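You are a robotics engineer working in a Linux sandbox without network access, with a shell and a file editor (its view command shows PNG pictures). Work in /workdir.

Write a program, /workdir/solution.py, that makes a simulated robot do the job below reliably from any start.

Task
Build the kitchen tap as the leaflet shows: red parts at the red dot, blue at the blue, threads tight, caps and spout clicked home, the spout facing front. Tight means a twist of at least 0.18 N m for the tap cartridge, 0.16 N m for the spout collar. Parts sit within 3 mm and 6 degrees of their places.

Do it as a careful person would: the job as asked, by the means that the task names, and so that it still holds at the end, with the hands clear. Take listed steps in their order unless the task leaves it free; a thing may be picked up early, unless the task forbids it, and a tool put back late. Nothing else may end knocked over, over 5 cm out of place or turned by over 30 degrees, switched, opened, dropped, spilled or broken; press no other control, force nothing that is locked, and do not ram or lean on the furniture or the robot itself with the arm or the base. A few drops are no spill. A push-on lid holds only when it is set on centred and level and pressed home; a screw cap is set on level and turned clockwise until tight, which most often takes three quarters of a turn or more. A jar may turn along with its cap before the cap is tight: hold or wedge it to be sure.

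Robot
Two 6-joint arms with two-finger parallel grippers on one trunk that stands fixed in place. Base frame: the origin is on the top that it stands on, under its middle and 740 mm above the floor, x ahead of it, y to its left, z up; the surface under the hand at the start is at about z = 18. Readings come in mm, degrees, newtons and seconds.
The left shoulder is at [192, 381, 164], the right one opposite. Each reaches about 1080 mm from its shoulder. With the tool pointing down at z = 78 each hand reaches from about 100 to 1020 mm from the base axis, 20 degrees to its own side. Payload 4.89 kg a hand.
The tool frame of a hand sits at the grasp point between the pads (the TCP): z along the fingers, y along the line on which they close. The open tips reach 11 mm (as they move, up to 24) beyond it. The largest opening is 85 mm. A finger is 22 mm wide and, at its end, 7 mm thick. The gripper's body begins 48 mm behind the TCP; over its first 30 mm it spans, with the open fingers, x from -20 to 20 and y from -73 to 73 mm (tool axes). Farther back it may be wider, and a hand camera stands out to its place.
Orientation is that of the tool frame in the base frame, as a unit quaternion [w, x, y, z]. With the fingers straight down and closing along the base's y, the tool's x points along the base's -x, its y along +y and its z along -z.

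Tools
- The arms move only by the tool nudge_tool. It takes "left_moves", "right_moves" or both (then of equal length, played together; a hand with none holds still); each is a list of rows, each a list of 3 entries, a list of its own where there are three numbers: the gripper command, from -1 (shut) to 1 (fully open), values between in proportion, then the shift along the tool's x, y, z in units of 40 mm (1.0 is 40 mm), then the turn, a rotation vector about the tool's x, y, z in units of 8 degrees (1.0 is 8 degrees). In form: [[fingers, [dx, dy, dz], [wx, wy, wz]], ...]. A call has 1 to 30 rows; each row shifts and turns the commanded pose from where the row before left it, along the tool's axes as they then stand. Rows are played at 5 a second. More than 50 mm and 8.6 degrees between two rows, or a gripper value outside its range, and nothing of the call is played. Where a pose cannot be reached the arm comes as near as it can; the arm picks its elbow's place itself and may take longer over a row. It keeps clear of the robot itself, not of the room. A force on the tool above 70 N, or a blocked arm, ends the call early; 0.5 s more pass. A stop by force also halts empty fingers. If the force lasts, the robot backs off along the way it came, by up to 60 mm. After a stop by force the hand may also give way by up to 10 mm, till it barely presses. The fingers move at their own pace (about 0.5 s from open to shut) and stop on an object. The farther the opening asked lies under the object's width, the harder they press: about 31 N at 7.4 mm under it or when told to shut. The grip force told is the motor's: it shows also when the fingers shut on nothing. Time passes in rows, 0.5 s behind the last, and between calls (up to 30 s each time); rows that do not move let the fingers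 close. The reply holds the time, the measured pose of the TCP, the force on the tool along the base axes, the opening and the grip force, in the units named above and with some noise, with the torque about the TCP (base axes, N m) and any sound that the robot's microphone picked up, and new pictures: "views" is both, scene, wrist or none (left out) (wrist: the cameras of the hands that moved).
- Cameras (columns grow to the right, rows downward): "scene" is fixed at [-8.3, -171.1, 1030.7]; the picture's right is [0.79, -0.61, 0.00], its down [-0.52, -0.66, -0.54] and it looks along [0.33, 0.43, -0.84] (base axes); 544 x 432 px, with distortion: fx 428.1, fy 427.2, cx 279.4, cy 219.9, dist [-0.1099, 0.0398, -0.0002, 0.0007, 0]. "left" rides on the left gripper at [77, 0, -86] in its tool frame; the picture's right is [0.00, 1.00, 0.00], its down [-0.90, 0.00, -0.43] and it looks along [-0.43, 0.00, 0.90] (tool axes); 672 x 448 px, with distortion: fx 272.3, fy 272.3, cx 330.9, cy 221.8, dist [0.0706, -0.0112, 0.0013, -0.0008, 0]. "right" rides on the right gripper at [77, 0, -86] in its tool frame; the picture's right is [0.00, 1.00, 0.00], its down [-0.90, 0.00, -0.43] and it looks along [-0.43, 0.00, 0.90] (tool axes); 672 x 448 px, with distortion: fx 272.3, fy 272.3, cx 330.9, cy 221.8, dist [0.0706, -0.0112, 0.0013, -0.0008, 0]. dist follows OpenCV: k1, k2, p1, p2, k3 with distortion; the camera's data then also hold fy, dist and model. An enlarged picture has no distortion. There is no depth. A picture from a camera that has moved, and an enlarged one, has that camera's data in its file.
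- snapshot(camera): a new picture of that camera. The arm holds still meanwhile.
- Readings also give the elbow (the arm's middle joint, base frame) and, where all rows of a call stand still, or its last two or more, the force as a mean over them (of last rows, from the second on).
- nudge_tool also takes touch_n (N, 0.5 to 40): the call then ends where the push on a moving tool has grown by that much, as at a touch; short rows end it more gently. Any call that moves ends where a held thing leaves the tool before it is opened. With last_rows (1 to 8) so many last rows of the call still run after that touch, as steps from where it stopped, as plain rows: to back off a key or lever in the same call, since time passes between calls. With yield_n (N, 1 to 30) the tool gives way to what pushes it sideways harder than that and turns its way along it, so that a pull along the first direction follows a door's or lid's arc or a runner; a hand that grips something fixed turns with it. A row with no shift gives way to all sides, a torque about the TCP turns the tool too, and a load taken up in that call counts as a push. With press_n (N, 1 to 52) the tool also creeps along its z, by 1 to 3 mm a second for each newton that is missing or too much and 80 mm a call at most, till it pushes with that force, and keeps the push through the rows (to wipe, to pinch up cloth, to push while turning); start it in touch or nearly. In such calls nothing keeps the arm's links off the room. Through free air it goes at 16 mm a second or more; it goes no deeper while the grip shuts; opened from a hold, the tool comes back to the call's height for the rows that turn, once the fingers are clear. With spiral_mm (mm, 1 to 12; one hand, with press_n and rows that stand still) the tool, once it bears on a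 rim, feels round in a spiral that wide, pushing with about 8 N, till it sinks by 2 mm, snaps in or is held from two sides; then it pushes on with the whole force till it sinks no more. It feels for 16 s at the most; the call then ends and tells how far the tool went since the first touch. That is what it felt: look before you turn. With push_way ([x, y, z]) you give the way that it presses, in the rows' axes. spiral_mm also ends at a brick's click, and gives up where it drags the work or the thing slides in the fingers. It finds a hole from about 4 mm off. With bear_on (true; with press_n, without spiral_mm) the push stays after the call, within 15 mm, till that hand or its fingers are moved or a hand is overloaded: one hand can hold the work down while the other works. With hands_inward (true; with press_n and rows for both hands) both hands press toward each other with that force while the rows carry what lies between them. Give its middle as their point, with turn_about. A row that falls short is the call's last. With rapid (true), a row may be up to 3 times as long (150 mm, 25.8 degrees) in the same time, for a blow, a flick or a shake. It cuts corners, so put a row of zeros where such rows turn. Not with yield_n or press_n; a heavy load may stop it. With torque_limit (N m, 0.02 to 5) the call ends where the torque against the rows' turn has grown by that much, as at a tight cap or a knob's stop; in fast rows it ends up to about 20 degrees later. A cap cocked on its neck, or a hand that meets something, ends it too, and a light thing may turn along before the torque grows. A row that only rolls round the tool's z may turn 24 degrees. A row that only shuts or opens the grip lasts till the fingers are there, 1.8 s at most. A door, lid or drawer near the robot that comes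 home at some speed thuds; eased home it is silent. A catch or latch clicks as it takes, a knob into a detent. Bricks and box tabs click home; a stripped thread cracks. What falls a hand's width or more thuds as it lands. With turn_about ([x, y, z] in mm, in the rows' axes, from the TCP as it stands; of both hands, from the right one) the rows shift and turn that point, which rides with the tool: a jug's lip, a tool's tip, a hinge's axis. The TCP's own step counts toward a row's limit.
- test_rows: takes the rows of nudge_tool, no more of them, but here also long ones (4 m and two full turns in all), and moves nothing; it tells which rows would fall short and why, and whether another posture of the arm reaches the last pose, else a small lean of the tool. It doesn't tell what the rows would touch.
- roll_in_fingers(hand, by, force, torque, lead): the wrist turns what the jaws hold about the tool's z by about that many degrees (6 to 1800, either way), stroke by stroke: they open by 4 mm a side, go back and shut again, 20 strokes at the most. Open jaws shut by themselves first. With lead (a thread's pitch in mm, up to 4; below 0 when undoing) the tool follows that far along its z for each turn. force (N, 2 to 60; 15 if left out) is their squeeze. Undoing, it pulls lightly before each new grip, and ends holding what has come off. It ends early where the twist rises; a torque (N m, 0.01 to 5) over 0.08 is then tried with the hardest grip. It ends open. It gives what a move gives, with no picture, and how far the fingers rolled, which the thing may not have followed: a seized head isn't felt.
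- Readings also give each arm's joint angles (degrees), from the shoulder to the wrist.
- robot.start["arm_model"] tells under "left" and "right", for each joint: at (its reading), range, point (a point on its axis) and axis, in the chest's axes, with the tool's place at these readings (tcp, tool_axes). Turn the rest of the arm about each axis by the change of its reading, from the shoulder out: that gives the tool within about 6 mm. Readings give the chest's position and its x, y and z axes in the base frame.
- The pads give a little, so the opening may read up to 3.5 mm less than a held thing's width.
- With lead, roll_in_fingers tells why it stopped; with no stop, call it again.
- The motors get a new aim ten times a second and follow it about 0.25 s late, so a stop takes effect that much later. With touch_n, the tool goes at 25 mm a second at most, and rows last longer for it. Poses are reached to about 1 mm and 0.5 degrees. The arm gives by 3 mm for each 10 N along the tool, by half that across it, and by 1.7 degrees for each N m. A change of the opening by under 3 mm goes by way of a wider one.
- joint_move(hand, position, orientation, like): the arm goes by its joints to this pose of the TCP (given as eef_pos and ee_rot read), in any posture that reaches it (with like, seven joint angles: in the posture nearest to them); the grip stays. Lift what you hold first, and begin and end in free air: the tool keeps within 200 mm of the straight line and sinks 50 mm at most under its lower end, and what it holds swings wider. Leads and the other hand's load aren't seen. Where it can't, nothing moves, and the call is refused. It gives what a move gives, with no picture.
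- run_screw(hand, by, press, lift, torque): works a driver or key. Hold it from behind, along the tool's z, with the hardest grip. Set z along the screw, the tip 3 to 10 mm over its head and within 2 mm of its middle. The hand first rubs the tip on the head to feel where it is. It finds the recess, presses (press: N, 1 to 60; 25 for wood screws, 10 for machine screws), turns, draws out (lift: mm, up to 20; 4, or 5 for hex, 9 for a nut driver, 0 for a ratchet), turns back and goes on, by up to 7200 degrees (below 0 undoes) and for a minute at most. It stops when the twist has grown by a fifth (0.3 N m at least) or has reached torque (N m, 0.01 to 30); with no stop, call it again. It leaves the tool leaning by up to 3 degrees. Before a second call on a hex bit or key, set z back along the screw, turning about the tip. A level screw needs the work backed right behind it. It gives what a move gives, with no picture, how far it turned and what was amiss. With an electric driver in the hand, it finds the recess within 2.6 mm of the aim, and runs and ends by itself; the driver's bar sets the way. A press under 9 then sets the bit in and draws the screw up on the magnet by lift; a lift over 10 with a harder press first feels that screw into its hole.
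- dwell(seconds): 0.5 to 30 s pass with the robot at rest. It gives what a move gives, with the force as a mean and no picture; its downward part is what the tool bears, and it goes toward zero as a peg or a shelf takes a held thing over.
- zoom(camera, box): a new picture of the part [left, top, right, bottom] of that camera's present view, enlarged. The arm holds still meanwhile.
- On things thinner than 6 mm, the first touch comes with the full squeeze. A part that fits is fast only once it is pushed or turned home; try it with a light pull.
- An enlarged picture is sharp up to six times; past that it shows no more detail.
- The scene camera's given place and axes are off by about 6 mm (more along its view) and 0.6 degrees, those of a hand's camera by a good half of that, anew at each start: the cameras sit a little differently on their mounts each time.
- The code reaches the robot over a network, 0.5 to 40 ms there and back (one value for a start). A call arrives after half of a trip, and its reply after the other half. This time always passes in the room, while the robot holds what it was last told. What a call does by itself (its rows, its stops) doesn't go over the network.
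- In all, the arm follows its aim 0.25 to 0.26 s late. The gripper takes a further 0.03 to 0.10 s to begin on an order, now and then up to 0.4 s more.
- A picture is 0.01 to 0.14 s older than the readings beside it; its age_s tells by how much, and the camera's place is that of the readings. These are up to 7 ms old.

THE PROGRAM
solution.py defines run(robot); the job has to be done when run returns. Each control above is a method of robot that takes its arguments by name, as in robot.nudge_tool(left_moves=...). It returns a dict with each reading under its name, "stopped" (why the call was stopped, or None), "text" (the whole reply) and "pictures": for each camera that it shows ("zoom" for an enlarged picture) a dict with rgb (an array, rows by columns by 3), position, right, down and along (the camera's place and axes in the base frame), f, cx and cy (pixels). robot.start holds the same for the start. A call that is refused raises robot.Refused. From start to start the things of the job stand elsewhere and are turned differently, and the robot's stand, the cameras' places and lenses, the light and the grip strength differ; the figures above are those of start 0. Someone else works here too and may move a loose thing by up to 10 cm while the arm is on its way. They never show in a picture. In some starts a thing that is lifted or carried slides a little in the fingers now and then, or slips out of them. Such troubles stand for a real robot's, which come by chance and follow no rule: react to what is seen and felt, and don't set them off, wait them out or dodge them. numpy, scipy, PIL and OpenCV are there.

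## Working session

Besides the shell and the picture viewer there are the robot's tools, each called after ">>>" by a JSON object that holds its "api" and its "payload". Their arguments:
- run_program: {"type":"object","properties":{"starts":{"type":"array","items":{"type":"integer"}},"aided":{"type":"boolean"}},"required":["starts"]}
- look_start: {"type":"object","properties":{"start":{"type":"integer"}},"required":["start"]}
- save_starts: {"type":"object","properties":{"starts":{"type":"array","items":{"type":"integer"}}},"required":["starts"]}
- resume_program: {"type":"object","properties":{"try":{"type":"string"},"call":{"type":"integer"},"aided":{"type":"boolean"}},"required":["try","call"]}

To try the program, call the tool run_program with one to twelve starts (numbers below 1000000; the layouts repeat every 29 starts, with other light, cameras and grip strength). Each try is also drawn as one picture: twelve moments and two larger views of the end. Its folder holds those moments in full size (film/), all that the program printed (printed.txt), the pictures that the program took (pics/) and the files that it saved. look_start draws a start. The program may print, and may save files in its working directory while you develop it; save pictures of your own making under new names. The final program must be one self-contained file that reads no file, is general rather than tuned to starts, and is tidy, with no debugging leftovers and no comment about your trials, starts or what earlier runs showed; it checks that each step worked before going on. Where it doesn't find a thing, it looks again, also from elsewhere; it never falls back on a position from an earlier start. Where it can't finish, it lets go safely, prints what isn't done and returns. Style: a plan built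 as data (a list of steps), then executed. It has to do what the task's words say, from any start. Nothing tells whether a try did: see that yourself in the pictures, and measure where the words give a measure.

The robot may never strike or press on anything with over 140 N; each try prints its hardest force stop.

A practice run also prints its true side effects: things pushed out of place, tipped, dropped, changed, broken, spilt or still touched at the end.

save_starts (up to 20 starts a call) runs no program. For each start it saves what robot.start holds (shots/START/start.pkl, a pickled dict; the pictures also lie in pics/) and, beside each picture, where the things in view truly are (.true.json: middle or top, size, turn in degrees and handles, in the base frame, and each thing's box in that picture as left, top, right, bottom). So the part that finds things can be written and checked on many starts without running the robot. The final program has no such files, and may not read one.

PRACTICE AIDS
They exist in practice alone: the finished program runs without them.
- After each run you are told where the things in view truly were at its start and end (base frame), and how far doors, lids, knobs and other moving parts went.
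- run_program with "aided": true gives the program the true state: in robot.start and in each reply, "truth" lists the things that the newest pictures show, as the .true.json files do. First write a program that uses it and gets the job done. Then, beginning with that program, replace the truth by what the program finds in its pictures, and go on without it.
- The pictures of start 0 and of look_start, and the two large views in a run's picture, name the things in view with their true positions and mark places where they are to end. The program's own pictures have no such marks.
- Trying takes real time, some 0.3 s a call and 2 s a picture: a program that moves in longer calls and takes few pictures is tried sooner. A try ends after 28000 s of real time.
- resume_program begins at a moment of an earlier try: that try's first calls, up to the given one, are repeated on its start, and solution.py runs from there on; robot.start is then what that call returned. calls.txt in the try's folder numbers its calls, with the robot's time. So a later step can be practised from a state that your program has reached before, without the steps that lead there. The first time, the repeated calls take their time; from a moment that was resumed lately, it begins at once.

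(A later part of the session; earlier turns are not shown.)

View /workdir/dev/v.png

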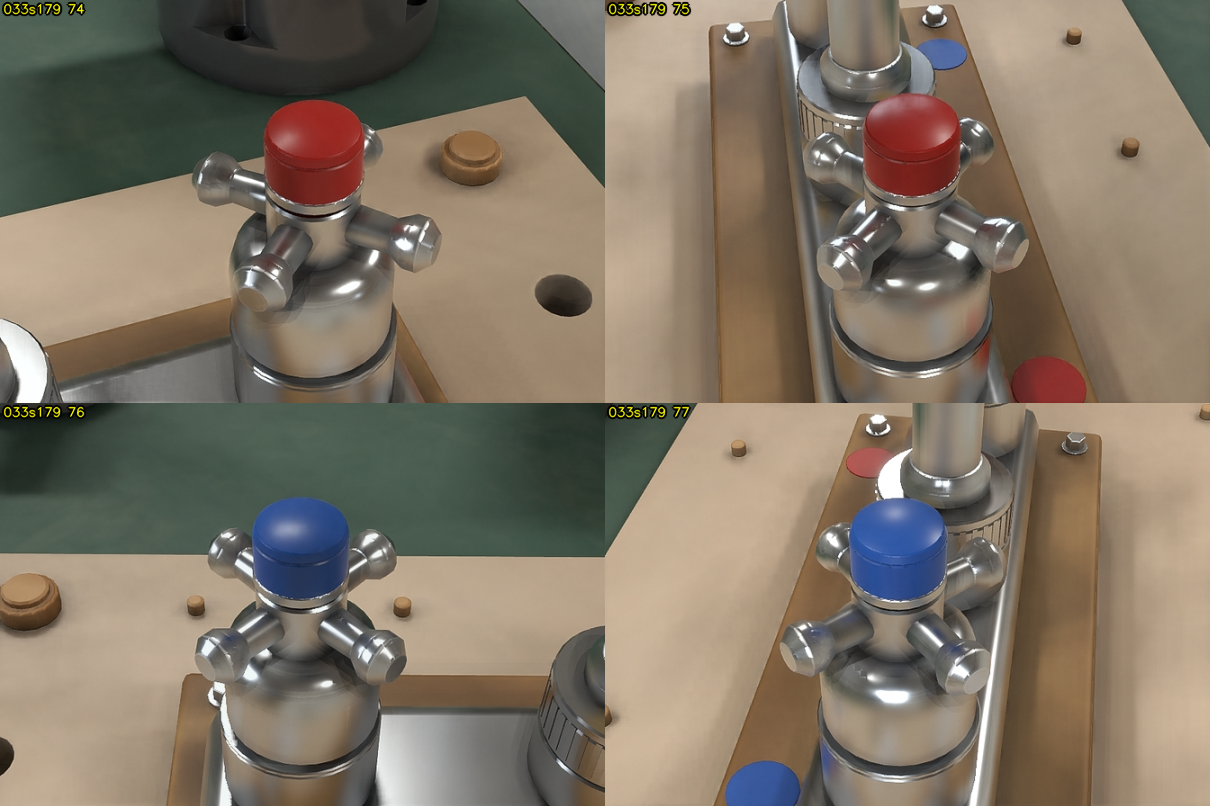

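>>> {"api": "run_program", "payload": {"starts": [180,181,190,192,194,182,184,185,187,195,197,200]}}

```text
start 180: the program ran to its end; ended at 1008 s after 438 calls; force stops 0; side effects: none; picture: runs/034_start180/film.png
truly, at the start (base frame, mm): fibre washer middle [233.0, 435.0, 37.0], turned -90.0 degrees; valve shroud middle [451.0, 244.0, 39.0], turned 14.0 degrees; cross handle middle [387.0, 430.0, 34.0], turned -147.0 degrees; fibre washer middle [233.0, 45.0, 37.0], turned -90.0 degrees; valve shroud middle [323.0, 52.0, 39.0], turned -42.0 degrees; cross handle middle [233.0, 195.0, 34.0], turned -45.0 degrees; tap cartridge middle [136.0, 176.0, 38.0], turned -12.0 degrees; index cap middle [253.0, 469.0, 34.0], turned 50.0 degrees; tap cartridge middle [174.0, 345.0, 38.0], turned 151.0 degrees; index cap middle [264.0, 110.0, 34.0], turned -88.0 degrees; spout collar middle [270.0, 332.0, 35.0], turned 96.0 degrees; tap spout middle [506.0, -11.0, 119.0], turned 50.0 degrees; orange t-shirt middle [170.0, 755.0, 19.0], its own corners (two of the hem, then the upper outer ends) [[242.0, 801.0, 2.0], [261.0, 790.0, 2.0], [208.0, 705.0, 1.0], [234.0, 707.0, 2.0]], the middle of its top edge [75.0, 744.0, 21.0], 23% lying open; leg tube middle [458.0, -95.0, 58.0], turned -90.0 degrees; leg tube middle [383.0, -95.0, 58.0], turned -90.0 degrees; leg tube middle [308.0, -95.0, 58.0], turned -90.0 degrees
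truly, at the end (base frame, mm): fibre washer middle [348.0, 325.0, 101.0], turned 59.0 degrees; valve shroud middle [348.0, 325.0, 117.0], turned 14.0 degrees; cross handle middle [348.0, 325.0, 138.0], turned -135.0 degrees; valve shroud middle [348.0, 155.0, 117.0], turned -42.0 degrees; cross handle middle [348.0, 155.0, 138.0], turned -45.0 degrees; index cap middle [348.0, 325.0, 155.0], turned -165.0 degrees; tap cartridge middle [348.0, 155.0, 121.0], turned 174.0 degrees; index cap middle [348.0, 155.0, 155.0], turned -88.0 degrees; spout collar middle [348.0, 240.0, 103.0], turned 93.0 degrees; tap spout middle [289.0, 240.0, 195.0], turned -90.0 degrees
The tap is built.
clock 1007.8 calls 438 pics 77 cpu 116

start 181: the program ran to its end; ended at 1050 s after 471 calls; force stops 0; side effects: none; picture: runs/034_start181/film.png
truly, at the start (base frame, mm): fibre washer middle [233.0, 385.0, 37.0], turned -90.0 degrees; valve shroud middle [295.0, 382.0, 39.0], turned 22.0 degrees; cross handle middle [434.0, 343.0, 34.0], turned -134.0 degrees; fibre washer middle [233.0, -5.0, 37.0], turned -90.0 degrees; valve shroud middle [361.0, 14.0, 39.0], turned -164.0 degrees; cross handle middle [229.0, 159.0, 34.0], turned -49.0 degrees; tap cartridge middle [342.0, 461.0, 38.0], turned -40.0 degrees; index cap middle [237.0, 326.0, 37.0], turned 63.0 degrees; tap cartridge middle [291.0, -90.0, 38.0], turned 30.0 degrees; index cap middle [258.0, 22.0, 34.0], turned 172.0 degrees; spout collar middle [244.0, 261.0, 35.0], turned -85.0 degrees; tap spout middle [506.0, -61.0, 119.0], turned 50.0 degrees; leg tube middle [383.0, -145.0, 58.0], turned -90.0 degrees; leg tube middle [458.0, -145.0, 58.0], turned -90.0 degrees; leg tube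 middle [308.0, -145.0, 58.0], turned -90.0 degrees; leg tube middle [233.0, -145.0, 58.0], turned -90.0 degrees
truly, at the end (base frame, mm): fibre washer middle [348.0, 275.0, 101.0], turned 119.0 degrees; valve shroud middle [348.0, 275.0, 117.0], turned 22.0 degrees; cross handle middle [348.0, 275.0, 138.0], turned -135.0 degrees; valve shroud middle [348.0, 105.0, 117.0], turned -164.0 degrees; cross handle middle [348.0, 105.0, 138.0], turned -45.0 degrees; tap cartridge middle [348.0, 275.0, 121.0], turned -49.0 degrees; index cap middle [348.0, 275.0, 155.0], turned 124.0 degrees; index cap middle [348.0, 105.0, 155.0], turned 173.0 degrees; spout collar middle [348.0, 190.0, 103.0], turned -83.0 degrees; tap spout middle [289.0, 190.0, 195.0], turned -90.0 degrees
Attempt 1 to fit the collar at the middle port: stopped in row 12 (left hand): the force on the tool changed by as much as was asked; the commanded pose now lies on the row's line, as far along as the tool got
The tap is built.
clock 1050.0 calls 471 pics 89 cpu 120

start 190: the program ran to its end; ended at 1017 s after 451 calls; force stops 0; side effects: none; picture: runs/034_start190/film.png
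truly, at the start (base frame, mm): fibre washer middle [233.0, 385.0, 37.0], turned -90.0 degrees; valve shroud middle [389.0, 354.0, 39.0], turned 6.0 degrees; cross handle middle [443.0, 98.0, 34.0], turned 28.0 degrees; fibre washer middle [233.0, -5.0, 37.0], turned -90.0 degrees; valve shroud middle [297.0, 21.0, 39.0], turned 127.0 degrees; cross handle middle [225.0, 209.0, 34.0], turned 142.0 degrees; tap cartridge middle [139.0, 211.0, 38.0], turned -59.0 degrees; index cap middle [259.0, 347.0, 34.0], turned -93.0 degrees; tap cartridge middle [83.0, 57.0, 38.0], turned 24.0 degrees; index cap middle [229.0, 129.0, 34.0], turned -76.0 degrees; spout collar middle [459.0, 244.0, 35.0], turned -132.0 degrees; tap spout middle [506.0, -61.0, 119.0], turned 50.0 degrees; leg tube middle [383.0, -145.0, 58.0], turned -90.0 degrees; tap leaflet middle [619.0, 225.0, 133.0], turned -90.0 degrees; leg tube middle [458.0, -145.0, 58.0], turned -90.0 degrees; leg tube middle [308.0, -145.0, 58.0], turned -90.0 degrees
truly, at the end (base frame, mm): valve shroud middle [349.0, 275.0, 117.0], turned 7.0 degrees; cross handle middle [348.0, 105.0, 138.0], turned -45.0 degrees; valve shroud middle [348.0, 105.0, 117.0], turned 127.0 degrees; cross handle middle [348.0, 275.0, 138.0], turned 135.0 degrees; index cap middle [348.0, 275.0, 155.0], turned -95.0 degrees; index cap middle [348.0, 105.0, 155.0], turned -79.0 degrees; spout collar middle [348.0, 190.0, 103.0], turned -133.0 degrees; tap spout middle [289.0, 190.0, 195.0], turned -90.0 degrees
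The tap is built.
clock 1017.4 calls 451 pics 79 cpu 111

start 192: the program ran to its end; ended at 1059 s after 460 calls; force stops 0; side effects: none; picture: runs/034_start192/film.png
truly, at the start (base frame, mm): fibre washer middle [233.0, 385.0, 37.0], turned -90.0 degrees; valve shroud middle [436.0, 72.0, 39.0], turned 124.0 degrees; cross handle middle [442.0, 252.0, 34.0], turned 24.0 degrees; fibre washer middle [233.0, -5.0, 37.0], turned -90.0 degrees; valve shroud middle [397.0, 7.0, 39.0], turned -83.0 degrees; cross handle middle [232.0, 197.0, 34.0], turned 113.0 degrees; tap cartridge middle [408.0, 450.0, 38.0], turned 34.0 degrees; index cap middle [224.0, 355.0, 34.0], turned -141.0 degrees; tap cartridge middle [139.0, 143.0, 38.0], turned 45.0 degrees; index cap middle [244.0, 76.0, 34.0], turned -95.0 degrees; spout collar middle [436.0, 360.0, 35.0], turned -175.0 degrees; tap spout middle [506.0, -61.0, 119.0], turned 50.0 degrees; leg tube middle [383.0, -145.0, 58.0], turned -90.0 degrees; leg tube middle [458.0, -145.0, 58.0], turned -90.0 degrees; leg tube middle [308.0, -145.0, 58.0], turned -90.0 degrees; leg tube middle [233.0, -145.0, 58.0], turned -90.0 degrees
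truly, at the end (base frame, mm): fibre washer middle [348.0, 275.0, 101.0], turned -90.0 degrees; valve shroud middle [349.0, 275.0, 117.0], turned 109.0 degrees; cross handle middle [348.0, 275.0, 138.0], turned -45.0 degrees; valve shroud middle [347.0, 105.0, 117.0], turned -81.0 degrees; cross handle middle [348.0, 105.0, 138.0], turned 135.0 degrees; tap cartridge middle [348.0, 275.0, 121.0], turned 27.0 degrees; index cap middle [348.0, 105.0, 155.0], turned -95.0 degrees; spout collar middle [348.0, 190.0, 103.0], turned -170.0 degrees; tap spout middle [289.0, 190.0, 195.0], turned -90.0 degrees
Attempt 1 to fit the shroud at the blue port: the fingers did not close on it
The tap is built.
clock 1058.9 calls 460 pics 87 cpu 131

start 194: the program ran to its end; ended at 2309 s after 825 calls; force stops 0; side effects: none; picture: runs/034_start194/film.png
truly, at the start (base frame, mm): fibre washer middle [233.0, 385.0, 37.0], turned -90.0 degrees; valve shroud middle [439.0, 267.0, 39.0], turned 72.0 degrees; cross handle middle [431.0, 151.0, 34.0], turned -42.0 degrees; fibre washer middle [233.0, -5.0, 37.0], turned -90.0 degrees; valve shroud middle [438.0, 75.0, 39.0], turned -1.0 degrees; cross handle middle [237.0, 128.0, 34.0], turned -65.0 degrees; tap cartridge middle [322.0, 469.0, 38.0], turned 5.0 degrees; index cap middle [247.0, 307.0, 34.0], turned 135.0 degrees; tap cartridge middle [362.0, -95.0, 18.0], turned 173.0 degrees; index cap middle [237.0, 30.0, 34.0], turned -167.0 degrees; spout collar middle [369.0, 379.0, 35.0], turned -107.0 degrees; tap spout middle [506.0, -61.0, 119.0], turned 50.0 degrees; leg tube middle [383.0, -145.0, 58.0], turned -90.0 degrees; leg tube middle [458.0, -145.0, 58.0], turned -90.0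 degrees; leg tube middle [308.0, -145.0, 58.0], turned -90.0 degrees; leg tube middle [233.0, -145.0, 58.0], turned -90.0 degrees
truly, at the end (base frame, mm): valve shroud middle [348.0, 274.0, 117.0], turned 71.0 degrees; cross handle middle [348.0, 275.0, 138.0], turned -45.0 degrees; valve shroud middle [348.0, 105.0, 117.0], turned -2.0 degrees; cross handle middle [348.0, 105.0, 138.0], turned -45.0 degrees; tap cartridge middle [348.0, 275.0, 121.0], turned -49.0 degrees; index cap middle [348.0, 275.0, 155.0], turned 135.0 degrees; index cap middle [348.0, 105.0, 155.0], turned -168.0 degrees; spout collar middle [348.0, 190.0, 103.0], turned -104.0 degrees; tap spout middle [596.0, -38.0, 14.0], turned 121.0 degrees; tap leaflet middle [615.0, 222.0, 133.0], turned -89.0 degrees
truly, parts that move: glue gun switch turns from 0 (shut) to 90 (open) degrees: 0 at the start, 0 to 0 on the way, 0 at the end
Attempt 1 to fit the handle at the red port: stopped in row 12 (left hand): the force on the tool changed by as much as was asked; the commanded pose now lies on the row's line, as far along as the tool got
Attempt 1 to fit the spout at the middle port: stopped in row 9 (left hand): the held thing left the tool; the commanded pose is now the measured one
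Attempt 2 to fit the spout at the middle port: no spout is to be seen
Attempt 3 to fit the spout at the middle port: no spout is to be seen
Attempt 4 to fit the spout at the middle port: no spout is to be seen
Not done: fit the spout at the middle port; check the red handle; check the blue handle; take the hand away
clock 2309.2 calls 825 pics 213 cpu 872

start 182: the program ran to its end; ended at 1030 s after 430 calls; force stops 0; side effects: none; picture: runs/034_start182/film.png
truly, at the start (base frame, mm): fibre washer middle [233.0, 635.0, 37.0], turned -90.0 degrees; valve shroud middle [244.0, 409.0, 42.0], turned -115.0 degrees; cross handle middle [445.0, 627.0, 34.0], turned -83.0 degrees; fibre washer middle [233.0, 245.0, 37.0], turned -90.0 degrees; valve shroud middle [457.0, 338.0, 39.0], turned -119.0 degrees; cross handle middle [238.0, 530.0, 34.0], turned 84.0 degrees; tap cartridge middle [182.0, 684.0, 38.0], turned -3.0 degrees; index cap middle [230.0, 593.0, 34.0], turned -90.0 degrees; tap cartridge middle [182.0, 337.0, 38.0], turned 85.0 degrees; index cap middle [278.0, 279.0, 34.0], turned 15.0 degrees; spout collar middle [439.0, 417.0, 35.0], turned -43.0 degrees; tap spout middle [506.0, 189.0, 119.0], turned 50.0 degrees; leg tube middle [458.0, 105.0, 58.0], turned -90.0 degrees; leg socket middle [458.0, 25.0, 24.0], turned -90.0 degrees; leg tube middle [383.0, 105.0, 58.0], turned -90.0 degrees; leg leaflet middle [612.0, -185.0, 133.0], turned -90.0 degrees
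truly, at the end (base frame, mm): fibre washer middle [348.0, 525.0, 101.0], turned -91.0 degrees; valve shroud middle [348.0, 526.0, 117.0], turned -43.0 degrees; cross handle middle [348.0, 355.0, 138.0], turned -45.0 degrees; valve shroud middle [347.0, 355.0, 117.0], turned -119.0 degrees; cross handle middle [348.0, 525.0, 138.0], turned -135.0 degrees; tap cartridge middle [348.0, 525.0, 121.0], turned -54.0 degrees; index cap middle [348.0, 525.0, 155.0], turned -88.0 degrees; index cap middle [348.0, 355.0, 155.0], turned 13.0 degrees; spout collar middle [348.0, 440.0, 103.0], turned -42.0 degrees; tap spout middle [289.0, 440.0, 195.0], turned -90.0 degrees
truly, parts that move: glue gun switch turns from 0 (shut) to 90 (open) degrees: 0 at the start, 0 to 0 on the way, 0 at the end
The tap is built.
clock 1030.3 calls 430 pics 77 cpu 119

start 184: the program ran to its end; ended at 1145 s after 480 calls; force stops 0; side effects: none; picture: runs/034_start184/film.png
truly, at the start (base frame, mm): fibre washer middle [233.0, 635.0, 37.0], turned -90.0 degrees; valve shroud middle [461.0, 395.0, 39.0], turned 158.0 degrees; cross handle middle [446.0, 641.0, 37.0], turned -83.0 degrees; valve shroud middle [454.0, 329.0, 39.0], turned 21.0 degrees; cross handle middle [233.0, 395.0, 34.0], turned -45.0 degrees; tap cartridge middle [241.0, 762.0, 12.0], turned 170.0 degrees; index cap middle [250.0, 545.0, 34.0], turned 25.0 degrees; tap cartridge middle [155.0, 210.0, 38.0], turned -26.0 degrees; index cap middle [326.0, 248.0, 34.0], turned -169.0 degrees; spout collar middle [246.0, 485.0, 35.0], turned -87.0 degrees; tap spout middle [506.0, 189.0, 119.0], turned 50.0 degrees; leg tube middle [458.0, 105.0, 58.0], turned -90.0 degrees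; leg leaflet middle [612.0, -185.0, 133.0], turned -90.0 degrees; leg socket middle [458.0, 25.0, 24.0], turned -90.0 degrees; leg tube middle [383.0, 105.0, 58.0], turned -90.0 degrees; battery pack middle [864.0, 185.0, 318.0], turned 60.0 degrees
truly, at the end (base frame, mm): fibre washer middle [348.0, 524.0, 101.0], turned -89.0 degrees; valve shroud middle [349.0, 525.0, 117.0], turned 157.0 degrees; cross handle middle [348.0, 525.0, 138.0], turned 44.0 degrees; valve shroud middle [348.0, 355.0, 117.0], turned 18.0 degrees; cross handle middle [348.0, 355.0, 138.0], turned -45.0 degrees; tap cartridge middle [348.0, 525.0, 121.0], turned 34.0 degrees; index cap middle [348.0, 525.0, 155.0], turned 154.0 degrees; index cap middle [348.0, 355.0, 155.0], turned -169.0 degrees; spout collar middle [348.0, 440.0, 103.0], turned -86.0 degrees; tap spout middle [289.0, 440.0, 195.0], turned -90.0 degrees
Attempt 1 to fit the shroud at the blue port: the fingers did not close on it
The tap is built.
clock 1145.0 calls 480 pics 87 cpu 150

start 185: the program ran to its end; ended at 1026 s after 448 calls; force stops 0; side effects: none; picture: runs/034_start185/film.png
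truly, at the start (base frame, mm): fibre washer middle [233.0, 435.0, 37.0], turned -90.0 degrees; valve shroud middle [472.0, 332.0, 39.0], turned 173.0 degrees; cross handle middle [377.0, 424.0, 34.0], turned -33.0 degrees; fibre washer middle [233.0, 45.0, 37.0], turned -90.0 degrees; valve shroud middle [433.0, 224.0, 39.0], turned 135.0 degrees; cross handle middle [385.0, 55.0, 34.0], turned 94.0 degrees; tap cartridge middle [270.0, 561.0, 12.0], turned -176.0 degrees; index cap middle [249.0, 400.0, 34.0], turned 31.0 degrees; tap cartridge middle [156.0, 222.0, 38.0], turned 176.0 degrees; index cap middle [234.0, 187.0, 38.0], turned -72.0 degrees; spout collar middle [251.0, 267.0, 35.0], turned -88.0 degrees; tap spout middle [506.0, -11.0, 119.0], turned 50.0 degrees; leg tube middle [383.0, -95.0, 58.0], turned -90.0 degrees; leg tube middle [458.0, -95.0, 58.0], turned -90.0 degrees; leg tube middle [308.0, -95.0, 58.0], turned -90.0 degrees; leg tube middle [233.0, -95.0, 58.0], turned -90.0 degrees
truly, at the end (base frame, mm): fibre washer middle [348.0, 325.0, 101.0], turned 107.0 degrees; valve shroud middle [348.0, 325.0, 117.0], turned 173.0 degrees; cross handle middle [348.0, 325.0, 138.0], turned 45.0 degrees; valve shroud middle [348.0, 155.0, 117.0], turned 136.0 degrees; cross handle middle [348.0, 155.0, 138.0], turned 135.0 degrees; tap cartridge middle [348.0, 325.0, 121.0], turned -46.0 degrees; index cap middle [348.0, 325.0, 155.0], turned 34.0 degrees; index cap middle [348.0, 155.0, 155.0], turned -19.0 degrees; spout collar middle [348.0, 240.0, 103.0], turned -87.0 degrees; tap spout middle [289.0, 240.0, 195.0], turned -90.0 degrees
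The tap is built.
clock 1026.3 calls 448 pics 78 cpu 111

start 187: the program ran to its end; ended at 1119 s after 486 calls; force stops 0; side effects: none; picture: runs/034_start187/film.png
truly, at the start (base frame, mm): fibre washer middle [233.0, 635.0, 37.0], turned -90.0 degrees; valve shroud middle [449.0, 482.0, 39.0], turned 31.0 degrees; cross handle middle [444.0, 582.0, 34.0], turned -54.0 degrees; fibre washer middle [233.0, 245.0, 37.0], turned -90.0 degrees; valve shroud middle [443.0, 352.0, 39.0], turned -151.0 degrees; cross handle middle [218.0, 387.0, 34.0], turned -42.0 degrees; tap cartridge middle [208.0, 698.0, 38.0], turned -39.0 degrees; index cap middle [241.0, 583.0, 34.0], turned -102.0 degrees; tap cartridge middle [176.0, 521.0, 38.0], turned 18.0 degrees; index cap middle [229.0, 302.0, 38.0], turned -55.0 degrees; spout collar middle [242.0, 496.0, 35.0], turned -98.0 degrees; tap spout middle [506.0, 189.0, 119.0], turned 50.0 degrees; leg tube middle [383.0, 105.0, 58.0], turned -90.0 degrees; leg tube middle [458.0, 105.0, 58.0], turned -90.0 degrees; leg tube middle [308.0, 105.0, 58.0], turned -90.0 degrees; leg socket middle [383.0, 25.0, 24.0], turned -90.0 degrees
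truly, at the end (base frame, mm): fibre washer middle [348.0, 525.0, 101.0], turned -91.0 degrees; valve shroud middle [349.0, 525.0, 117.0], turned 31.0 degrees; cross handle middle [348.0, 525.0, 138.0], turned -45.0 degrees; valve shroud middle [348.0, 355.0, 117.0], turned -151.0 degrees; cross handle middle [348.0, 355.0, 138.0], turned 45.0 degrees; tap cartridge middle [348.0, 525.0, 121.0], turned -93.0 degrees; index cap middle [348.0, 525.0, 155.0], turned -99.0 degrees; tap cartridge middle [348.0, 355.0, 121.0], turned 20.0 degrees; index cap middle [348.0, 355.0, 155.0], turned 44.0 degrees; spout collar middle [348.0, 440.0, 103.0], turned -92.0 degrees; tap spout middle [289.0, 439.0, 195.0], turned -89.0 degrees
truly, parts that move: glue gun switch turns from 0 (shut) to 90 (open) degrees: 0 at the start, 0 to 0 on the way, 0 at the end
Attempt 1 to fit the handle at the blue port: stopped in row 7 (left hand): the held thing left the tool; the commanded pose is now the measured one
The tap is built.
clock 1118.7 calls 486 pics 90 cpu 159

start 195: the program ran to its end; ended at 1046 s after 459 calls; force stops 0; side effects: none; picture: runs/034_start195/film.png
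truly, at the start (base frame, mm): fibre washer middle [233.0, 435.0, 37.0], turned -90.0 degrees; valve shroud middle [454.0, 232.0, 39.0], turned 64.0 degrees; cross handle middle [453.0, 394.0, 34.0], turned -97.0 degrees; fibre washer middle [233.0, 45.0, 37.0], turned -90.0 degrees; valve shroud middle [443.0, 140.0, 39.0], turned 70.0 degrees; cross handle middle [248.0, 205.0, 34.0], turned 18.0 degrees; tap cartridge middle [365.0, 514.0, 38.0], turned -176.0 degrees; index cap middle [250.0, 469.0, 34.0], turned -107.0 degrees; tap cartridge middle [178.0, 117.0, 38.0], turned -30.0 degrees; index cap middle [271.0, 99.0, 34.0], turned -116.0 degrees; spout collar middle [337.0, 55.0, 35.0], turned -164.0 degrees; tap spout middle [506.0, -11.0, 119.0], turned 50.0 degrees; leg tube middle [383.0, -95.0, 58.0], turned -90.0 degrees; leg tube middle [458.0, -95.0, 58.0], turned -90.0 degrees; leg tube middle [308.0, -95.0, 58.0], turned -90.0 degrees; leg tube middle [233.0, -95.0, 58.0], turned -90.0 degrees
truly, at the end (base frame, mm): fibre washer middle [348.0, 325.0, 101.0], turned 89.0 degrees; valve shroud middle [348.0, 324.0, 117.0], turned 64.0 degrees; cross handle middle [348.0, 325.0, 138.0], turned -135.0 degrees; valve shroud middle [348.0, 155.0, 117.0], turned 66.0 degrees; cross handle middle [348.0, 155.0, 138.0], turned -45.0 degrees; tap cartridge middle [348.0, 325.0, 121.0], turned 144.0 degrees; index cap middle [348.0, 325.0, 155.0], turned 44.0 degrees; index cap middle [348.0, 155.0, 155.0], turned -117.0 degrees; spout collar middle [348.0, 240.0, 103.0], turned -162.0 degrees; tap spout middle [289.0, 240.0, 195.0], turned -90.0 degrees
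truly, parts that move: glue gun switch turns from 0 (shut) to 90 (open) degrees: 0 at the start, 0 to 0 on the way, 0 at the end
Attempt 1 to fit the shroud at the blue port: the fingers did not close on it
The tap is built.
clock 1045.8 calls 459 pics 87 cpu 132

start 197: the program ran to its end; ended at 1115 s after 483 calls; force stops 0; side effects: none; picture: runs/034_start197/film.png
truly, at the start (base frame, mm): fibre washer middle [233.0, 435.0, 37.0], turned -90.0 degrees; valve shroud middle [368.0, 395.0, 39.0], turned 26.0 degrees; cross handle middle [459.0, 404.0, 34.0], turned -68.0 degrees; fibre washer middle [233.0, 45.0, 37.0], turned -90.0 degrees; valve shroud middle [449.0, 224.0, 39.0], turned 39.0 degrees; cross handle middle [220.0, 191.0, 37.0], turned 99.0 degrees; tap cartridge middle [301.0, 562.0, 12.0], turned 160.0 degrees; index cap middle [269.0, 386.0, 34.0], turned -99.0 degrees; tap cartridge middle [348.0, -15.0, 38.0], turned 18.0 degrees; index cap middle [257.0, 93.0, 34.0], turned -78.0 degrees; spout collar middle [242.0, 306.0, 35.0], turned 8.0 degrees; tap spout middle [506.0, -11.0, 119.0], turned 50.0 degrees; leg tube middle [383.0, -95.0, 58.0], turned -90.0 degrees; leg tube middle [458.0, -95.0, 58.0], turned -90.0 degrees; leg tube middle [308.0, -95.0, 58.0], turned -90.0 degrees; orange t-shirt middle [171.0, 755.0, 19.0], its own corners (two of the hem, then the upper outer ends) [[242.0, 801.0, 2.0], [261.0, 790.0, 2.0], [208.0, 705.0, 1.0], [234.0, 707.0, 2.0]], the middle of its top edge [75.0, 744.0, 21.0], 23% lying open
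truly, at the end (base frame, mm): fibre washer middle [348.0, 325.0, 101.0], turned 105.0 degrees; valve shroud middle [348.0, 325.0, 117.0], turned 27.0 degrees; cross handle middle [348.0, 325.0, 138.0], turned -45.0 degrees; valve shroud middle [348.0, 155.0, 117.0], turned 39.0 degrees; cross handle middle [348.0, 155.0, 138.0], turned 135.0 degrees; tap cartridge middle [348.0, 325.0, 121.0], turned 43.0 degrees; index cap middle [348.0, 325.0, 155.0], turned -88.0 degrees; index cap middle [348.0, 155.0, 155.0], turned -75.0 degrees; spout collar middle [348.0, 240.0, 103.0], turned 13.0 degrees; tap spout middle [289.0, 240.0, 195.0], turned -90.0 degrees
Attempt 1 to fit the handle at the red port: the fingers did not close on it
The tap is built.
clock 1115.3 calls 483 pics 91 cpu 160

start 200: the program ran to its end; ended at 1844 s after 800 calls; force stops 0; side effects: none; picture: runs/034_start200/film.png
truly, at the start (base frame, mm): fibre washer middle [233.0, 435.0, 37.0], turned -90.0 degrees; valve shroud middle [445.0, 351.0, 39.0], turned 40.0 degrees; cross handle middle [403.0, 444.0, 34.0], turned -154.0 degrees; fibre washer middle [233.0, 45.0, 37.0], turned -90.0 degrees; valve shroud middle [373.0, 55.0, 39.0], turned -45.0 degrees; cross handle middle [233.0, 195.0, 34.0], turned -45.0 degrees; tap cartridge middle [176.0, 282.0, 38.0], turned -143.0 degrees; index cap middle [244.0, 294.0, 34.0], turned -65.0 degrees; tap cartridge middle [323.0, -50.0, 18.0], turned 141.0 degrees; index cap middle [291.0, 83.0, 34.0], turned -92.0 degrees; spout collar middle [463.0, 150.0, 35.0], turned 71.0 degrees; tap spout middle [506.0, -11.0, 119.0], turned 50.0 degrees; battery pack middle [864.0, -15.0, 318.0], turned 60.0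 degrees; leg tube middle [458.0, -95.0, 58.0], turned -90.0 degrees; orange t-shirt middle [170.0, 755.0, 19.0], its own corners (two of the hem, then the upper outer ends) [[242.0, 801.0, 2.0], [261.0, 790.0, 2.0], [208.0, 705.0, 1.0], [234.0, 707.0, 2.0]], the middle of its top edge [75.0, 744.0, 21.0], 23% lying open; glue gun middle [884.0, -26.0, 209.0], turned 60.0 degrees
truly, at the end (base frame, mm): fibre washer middle [348.0, 325.0, 101.0], turned 86.0 degrees; valve shroud middle [348.0, 325.0, 117.0], turned 40.0 degrees; cross handle middle [348.0, 325.0, 138.0], turned -135.0 degrees; valve shroud middle [348.0, 155.0, 117.0], turned -46.0 degrees; cross handle middle [348.0, 155.0, 138.0], turned -45.0 degrees; index cap middle [348.0, 325.0, 155.0], turned -65.0 degrees; index cap middle [348.0, 155.0, 155.0], turned -99.0 degrees; spout collar middle [348.0, 240.0, 103.0], turned 70.0 degrees; tap spout middle [289.0, 240.0, 195.0], turned -90.0 degrees
Attempt 1 to fit the blue cartridge at the blue port: it cannot be taken in a way that fits
Attempt 2 to fit the blue cartridge at the blue port: it cannot be taken in a way that fits
Attempt 3 to fit the blue cartridge at the blue port: it stopped short of its seat
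The tap is built.
clock 1844.4 calls 800 pics 151 cpu 405
```

```bash
cd /workdir; awk '/== fit the blue cartridge/{f=1} /== fit the shroud/{f=0} f' runs/034_start200/log.txt | grep -vE '  from|examine|== ' | cut -c1-170 | head -64
```

```text
141 370 p28 measure blue cartridge 0.81 [322.99,-50.51,18.37] 77.49 0.00
141 370 p28 grasp 50.84 30 43.00 7.77 80.00 False
144 380 p29 measure blue cartridge 0.80 [323.12,-50.73,18.09] 77.14 0.00
144 380 p29 grasp 49.05 30 43.00 7.89 80.00 False
151 394 p29 closed 29.40 30 [-0.07,-0.14,0.15] [-0.4,-0.7,0.0] 21.8
156 405 p30 in hand blue cartridge 0.78 [0.12,-0.32,0.27] 0.79 [0.13,-0.37,0.13] 0.81 [-0.18,-0.9,-0.54] 0.20
156 405 p30   chose firm
158 407 p30 over [0.16,0.14,2.85] 79.27
160 410 p30 pressed 0.66 False [0.6,-0.1,5.5]
171 429 p33 study blue cartridge 0.38 80.39 [310.74,433.7,43.53] 80.96
171 429 p33 measure blue cartridge 0.38 [310.57,434.03,42.99] 81.72 26.00
179 444 p37   seen blue cartridge 0.66 [316.13,402.1,38.29] 99.67
179 444 p37   seen collar 0.69 [462.98,149.7,35.0] 0.00
179 444 p37   seen handle 0.56 [233.74,195.1,34.0] 0.00
179 444 p37   seen handle 0.51 [403.42,444.26,34.0] 0.00
179 444 p37   seen shroud 0.65 [373.28,54.42,39.2] 0.00
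179 444 p37   seen shroud 0.65 [445.9,351.54,39.2] 0.00
179 444 p37   seen red cap 0.77 [244.29,294.09,34.5] 0.00
179 444 p37   seen blue cap 0.87 [291.44,82.77,34.5] 0.00
188 477 p40 study blue cartridge 0.80 100.38 [315.61,402.29,37.58] 100.50
188 477 p40 measure blue cartridge 0.79 [315.74,402.29,37.57] 100.37 26.00
188 477 p40 grasp 56.01 30 43.00 22.14 100.00 False
191 497 p41 measure blue cartridge 0.78 [315.64,402.17,37.58] 100.74 26.00
191 497 p41 grasp 57.62 30 43.00 22.14 100.00 False
198 517 p41 closed 29.60 30 [0.17,-0.35,0.34] [-0.1,-1.1,-0.3] 21.6
202 523 p42 in hand blue cartridge 0.76 [-0.69,-0.19,-0.18] 0.79 [-0.18,0.09,-1.75] 0.80 [-0.28,-0.03,-1.41] 0.58
202 523 p42   chose firm
204 526 p42 over [-0.6,-0.14,3.32] 24.20
206 530 p42 pressed 0.60 False [-0.4,0.2,3.5]
217 546 p45 study blue cartridge 0.80 101.72 [299.65,437.22,36.98] 101.88
217 546 p45 measure blue cartridge 0.80 [299.81,437.23,37.17] 102.33 26.00
217 546 p45 grasp 33.64 30 43.00 7.72 100.00 False
220 564 p46 measure blue cartridge 0.79 [299.66,437.1,37.13] 101.99 26.00
220 564 p46 grasp 31.67 30 43.00 7.63 100.00 False
227 581 p46 closed 29.50 30 [-0.27,-0.03,0.05] [0.3,0.9,0.3] 21.7
231 587 p47 in hand blue cartridge 0.82 [-1.1,-0.35,-0.13] 0.83 [-0.58,-0.33,-1.61] 0.84 [-0.55,-0.35,-1.48] 1.23
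231 587 p47   chose firm
234 592 p48 in hand blue cartridge 0.76 [-0.1,-0.01,-0.03] 0.78 [0.25,0.17,-0.87] 0.81 [0.54,0.34,-1.84] 0.46
234 592 p48   chose firm
236 595 p48 over [0.38,0.38,2.59] 23.54
238 598 p48 pressed 0.75 False [-0.3,0.3,3.4]
249 615 p51 study blue cartridge 0.81 101.63 [299.83,437.5,37.04] 101.76
249 615 p51 measure blue cartridge 0.79 [300.01,437.3,37.65] 101.56 26.00
249 615 p51 grasp 33.72 30 43.00 7.53 100.00 False
252 635 p52 measure blue cartridge 0.77 [299.86,437.59,37.53] 101.80 26.00
252 635 p52 grasp 31.70 30 43.00 7.58 100.00 False
259 651 p52 closed 29.70 30 [-0.19,0.35,0.14] [0.0,-0.9,0.3] 21.1
263 657 p53 in hand blue cartridge 0.80 [-1.08,-0.33,-0.16] 0.80 [-0.42,-0.25,-1.65] 0.83 [-0.61,-0.36,-1.48] 1.41
263 657 p53   chose firm
266 662 p54 in hand blue cartridge 0.76 [-0.09,-0.14,-0.05] 0.81 [0.46,0.43,-1.89] 0.81 [0.45,0.41,-1.9] 0.08
266 662 p54   chose firm
268 665 p54 over [0.24,0.62,2.7] 24.20
270 668 p54 pressed 0.95 False [-1.5,-0.9,0.0]
272 671 p54 TROUBLE it cannot be taken in a way that fits
288 693 p60   seen blue cartridge 0.65 [300.41,438.06,38.12] 101.89
288 693 p60   seen collar 0.67 [463.93,151.28,35.0] 0.00
288 693 p60   seen handle 0.58 [233.98,196.04,34.0] 0.00
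288 693 p60   seen handle 0.54 [404.03,444.75,34.0] 0.00
288 693 p60   seen shroud 0.67 [445.73,351.82,39.2] 0.00
288 693 p60   seen shroud 0.66 [374.38,55.77,39.2] 0.00
288 693 p60   seen red cap 0.72 [244.45,294.41,34.5] 0.00
288 693 p60   seen blue cap 0.85 [292.06,83.83,34.5] 0.00
297 724 p63 study blue cartridge 0.79 101.00 [299.32,437.71,36.47] 100.87
297 724 p63 measure blue cartridge 0.77 [299.44,437.62,36.83] 101.34 26.00
```

```bash
cd /workdir; awk '/== fit the spout/{f=1} f' runs/034_start194/log.txt | grep -v '  from' | cut -c1-170 | head -40; grep -n -B3 'held thing' runs/034_start194/trace.txt | cut -c1-220
```

```text
460 1096 p84 == fit the spout at the middle port
463 1102 p85 measure spout 0.83 [504.73,-59.04,121.82] 3.70 None
463 1102 p85 grasp 13.39 21 34.00 3.70 0.00 True
466 1106 p86 measure spout 0.78 [504.95,-59.51,122.07] 3.79 None
466 1106 p86 grasp 11.20 21 34.00 2.30 0.00 True
473 1115 p86 closed 20.70 21 [0.0,-0.59,-0.03] [0.0,0.1,-0.5] 21.1
474 1118 p86 ['heard: thud']
474 1118 p86 TROUBLE stopped in row 9 (left hand): the held thing left the tool; the commanded pose is now the measured one
474 1118 p86 == fit the spout at the middle port
481 1130 p88 examine spout 0.23 [14.0,-11.84,30.0] [-9.33,-7.18,99.94]
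484 1148 p89 spout 0.23 75.66
498 1167 p95 stem [350.63,191.78,113.96] 0.31 [352.81,200.52,124.5] [-0.07,0.35,0.93]
498 1167 p95   suspect spout 0.33 [384.97,186.72,213.96] 24.03
507 1212 p98 study spout 0.18 22.79 [382.63,174.77,201.42] 157.69
507 1212 p98 measure spout 0.23 [366.08,177.98,200.37] 158.64 None
514 1232 p100 stem [348.64,188.46,116.35] 0.35 [342.5,205.46,110.18] [-0.16,0.83,-0.54]
514 1232 p100   suspect spout 0.24 [319.11,302.58,108.97] 125.82
517 1265 p101 spout 0.22 65.36
531 1284 p107 stem [350.13,195.02,105.11] 0.38 [337.24,187.15,116.9] [0.02,-0.72,0.7]
531 1284 p107   suspect spout 0.33 [321.61,97.3,124.46] 43.57
540 1330 p110 study spout 0.19 34.12 [342.11,96.25,118.37] 32.02
540 1330 p110 measure spout 0.24 [345.1,103.56,115.43] 20.83 None
546 1347 p112 stem [349.88,195.67,104.08] 0.37 [336.28,186.59,117.58] [0.03,-0.75,0.67]
546 1347 p112   suspect spout 0.33 [317.59,96.63,129.06] 44.45
549 1382 p113 spout 0.22 76.14
563 1402 p119 stem [348.29,184.45,104.17] 0.34 [355.2,192.55,118.33] [-0.07,0.84,0.54]
563 1402 p119   suspect spout 0.40 [340.82,227.9,207.77] 54.15
572 1449 p122 study spout 0.23 45.25 [351.39,211.72,217.12] 135.22
572 1449 p122 measure spout 0.23 [353.02,216.88,215.8] 139.82 None
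578 1464 p124 stem [348.42,184.57,104.15] 0.35 [337.65,189.69,124.95] [0.01,0.58,0.81]
578 1464 p124   suspect spout 0.38 [339.29,181.95,216.9] 37.47
587 1509 p127 study spout 0.25 29.94 [350.22,174.24,215.15] 24.21
587 1509 p127 measure spout 0.28 [348.77,171.98,215.55] 23.03 None
587 1509 p127 TROUBLE no spout is to be seen
587 1509 p127 == fit the spout at the middle port
594 1522 p129 examine spout 0.31 [5.89,11.78,-19.49] [12.39,1.32,-100.33]
597 1537 p130 spout 0.22 74.73
611 1556 p136 stem [349.62,191.0,114.51] 0.31 [337.51,181.82,129.87] [0.02,-0.73,0.68]
611 1556 p136   suspect spout 0.30 [342.12,167.31,219.53] 46.49
620 1602 p139 study spout 0.27 41.37 [342.81,194.19,211.12] 42.36
471-471 1112.9 joint_move {} [494.3,-50.3,232.0] [-0.2,0.4,0.1] [0.03,0.02,0.0] 34.0 0.1 [35.2,21.0,0.0,81.1,99.9,90.1,-4.5] []
472-472 1113.9 dwell {'seconds': 0.5} [494.1,-50.2,231.9] [-0.8,0.6,0.8] [0.02,0.01,-0.03] 34.0 0.2 [35.2,21.0,0.0,81.2,99.9,90.1,-4.5] []
473-473 1114.8 nudge_tool {'left_moves': 1} [494.1,-50.2,232.0] [0.0,0.1,-0.5] [0.0,-0.02,-0.04] 20.7 21.1 [35.2,21.0,0.0,81.2,99.9,90.1,-4.5] []
474:474 1117.9 nudge_tool {'left_moves': 9, 'touch_n': 20} [493.2,-50.1,277.2] [0.2,0.1,-1.5] [0.0,0.0,0.02] 12.5 0.0 [35.3,20.0,0.0,76.0,93.6,90.1,-4.5] ['heard: thud', 'stopped in row 9 (left hand): the held thing left
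```

```bash
cd /workdir/dev; OMP_NUM_THREADS=1 python3 show.py raw 034s194:89,90,102,114; grep -h 'measure spout' ../runs/03[34]_*/log.txt | awk '$8<5{print $6,$7,$8}' | sed -E 's/\[.*,(.*)\]/\1/' | tr '\n' ';'; echo; grep -h 'examine spout' ../runs/03[34]_*/log.txt | awk '$6>.5{print $7}' | tr '\n' ' '
```

```text
0.79 118.53 2.44;0.77 119.7 2.02;0.69 117.68 1.96;0.67 118.93 2.01;0.77 118.01 2.29;0.76 119.59 2.01;0.78 118.96 1.69;0.68 118.54 2.09;0.76 118.35 1.89;0.74 118.48 1.82;0.71 117.06 1.60;0.71 118.92 1.81;0.74 118.01 2.77;0.73 119.81 2.35;0.81 118.09 1.99;0.76 119.49 2.19;0.80 118.21 2.57;0.76 118.62 1.33;0.72 117.47 2.16;0.70 118.3 1.77;0.74 117.73 2.34;0.74 119.64 1.86;0.73 118.68 2.43;0.76 119.38 1.80;0.77 117.7 2.21;0.72 118.26 1.84;0.62 117.08 2.40;0.69 119.1 2.00;0.77 118.79 2.34;0.73 120.1 2.17;0.86 119.5 2.22;0.76 119.1 2.32;0.83 119.96 1.67;0.77 121.64 0.72;0.69 118.0 2.50;0.69 119.41 1.76;0.80 117.48 2.41;0.73 117.46 1.91;0.81 118.12 2.57;0.78 120.65 2.36;0.83 121.82 3.70;0.78 122.07 3.79;0.80 118.38 2.41;0.73 118.6 2.56;0.73 118.46 2.46;0.72 120.2 1.77;0.81 121.5 2.74;0.73 119.72 1.30;
[0.23,-0.01,-1.02] [-0.56,-0.45,-0.95] [0.82,0.55,-1.14] [0.78,0.29,-1.31] [0.47,1.17,-0.58] [-0.67,0.12,-0.79] [-0.42,-0.46,-1.04] [0.15,0.68,-0.76] [0.59,0.95,-1.46] [-0.84,-0.09,-0.29] [0.14,1.53,-1.35] [-0.4,-0.51,-0.38] [0.57,0.83,-0.75] [0.26,-0.16,-0.81] [0.23,1.22,-1.41] [-0.37,0.56,-0.79] [-0.44,-0.19,-0.36] [-0.45,0.37,-1.12] [0.2,0.52,-0.66] [0.33,0.56,-0.91] [0.56,0.3,-1.1] [-0.38,-0.34,-0.5] [-0.01,0.08,-0.99] 
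```

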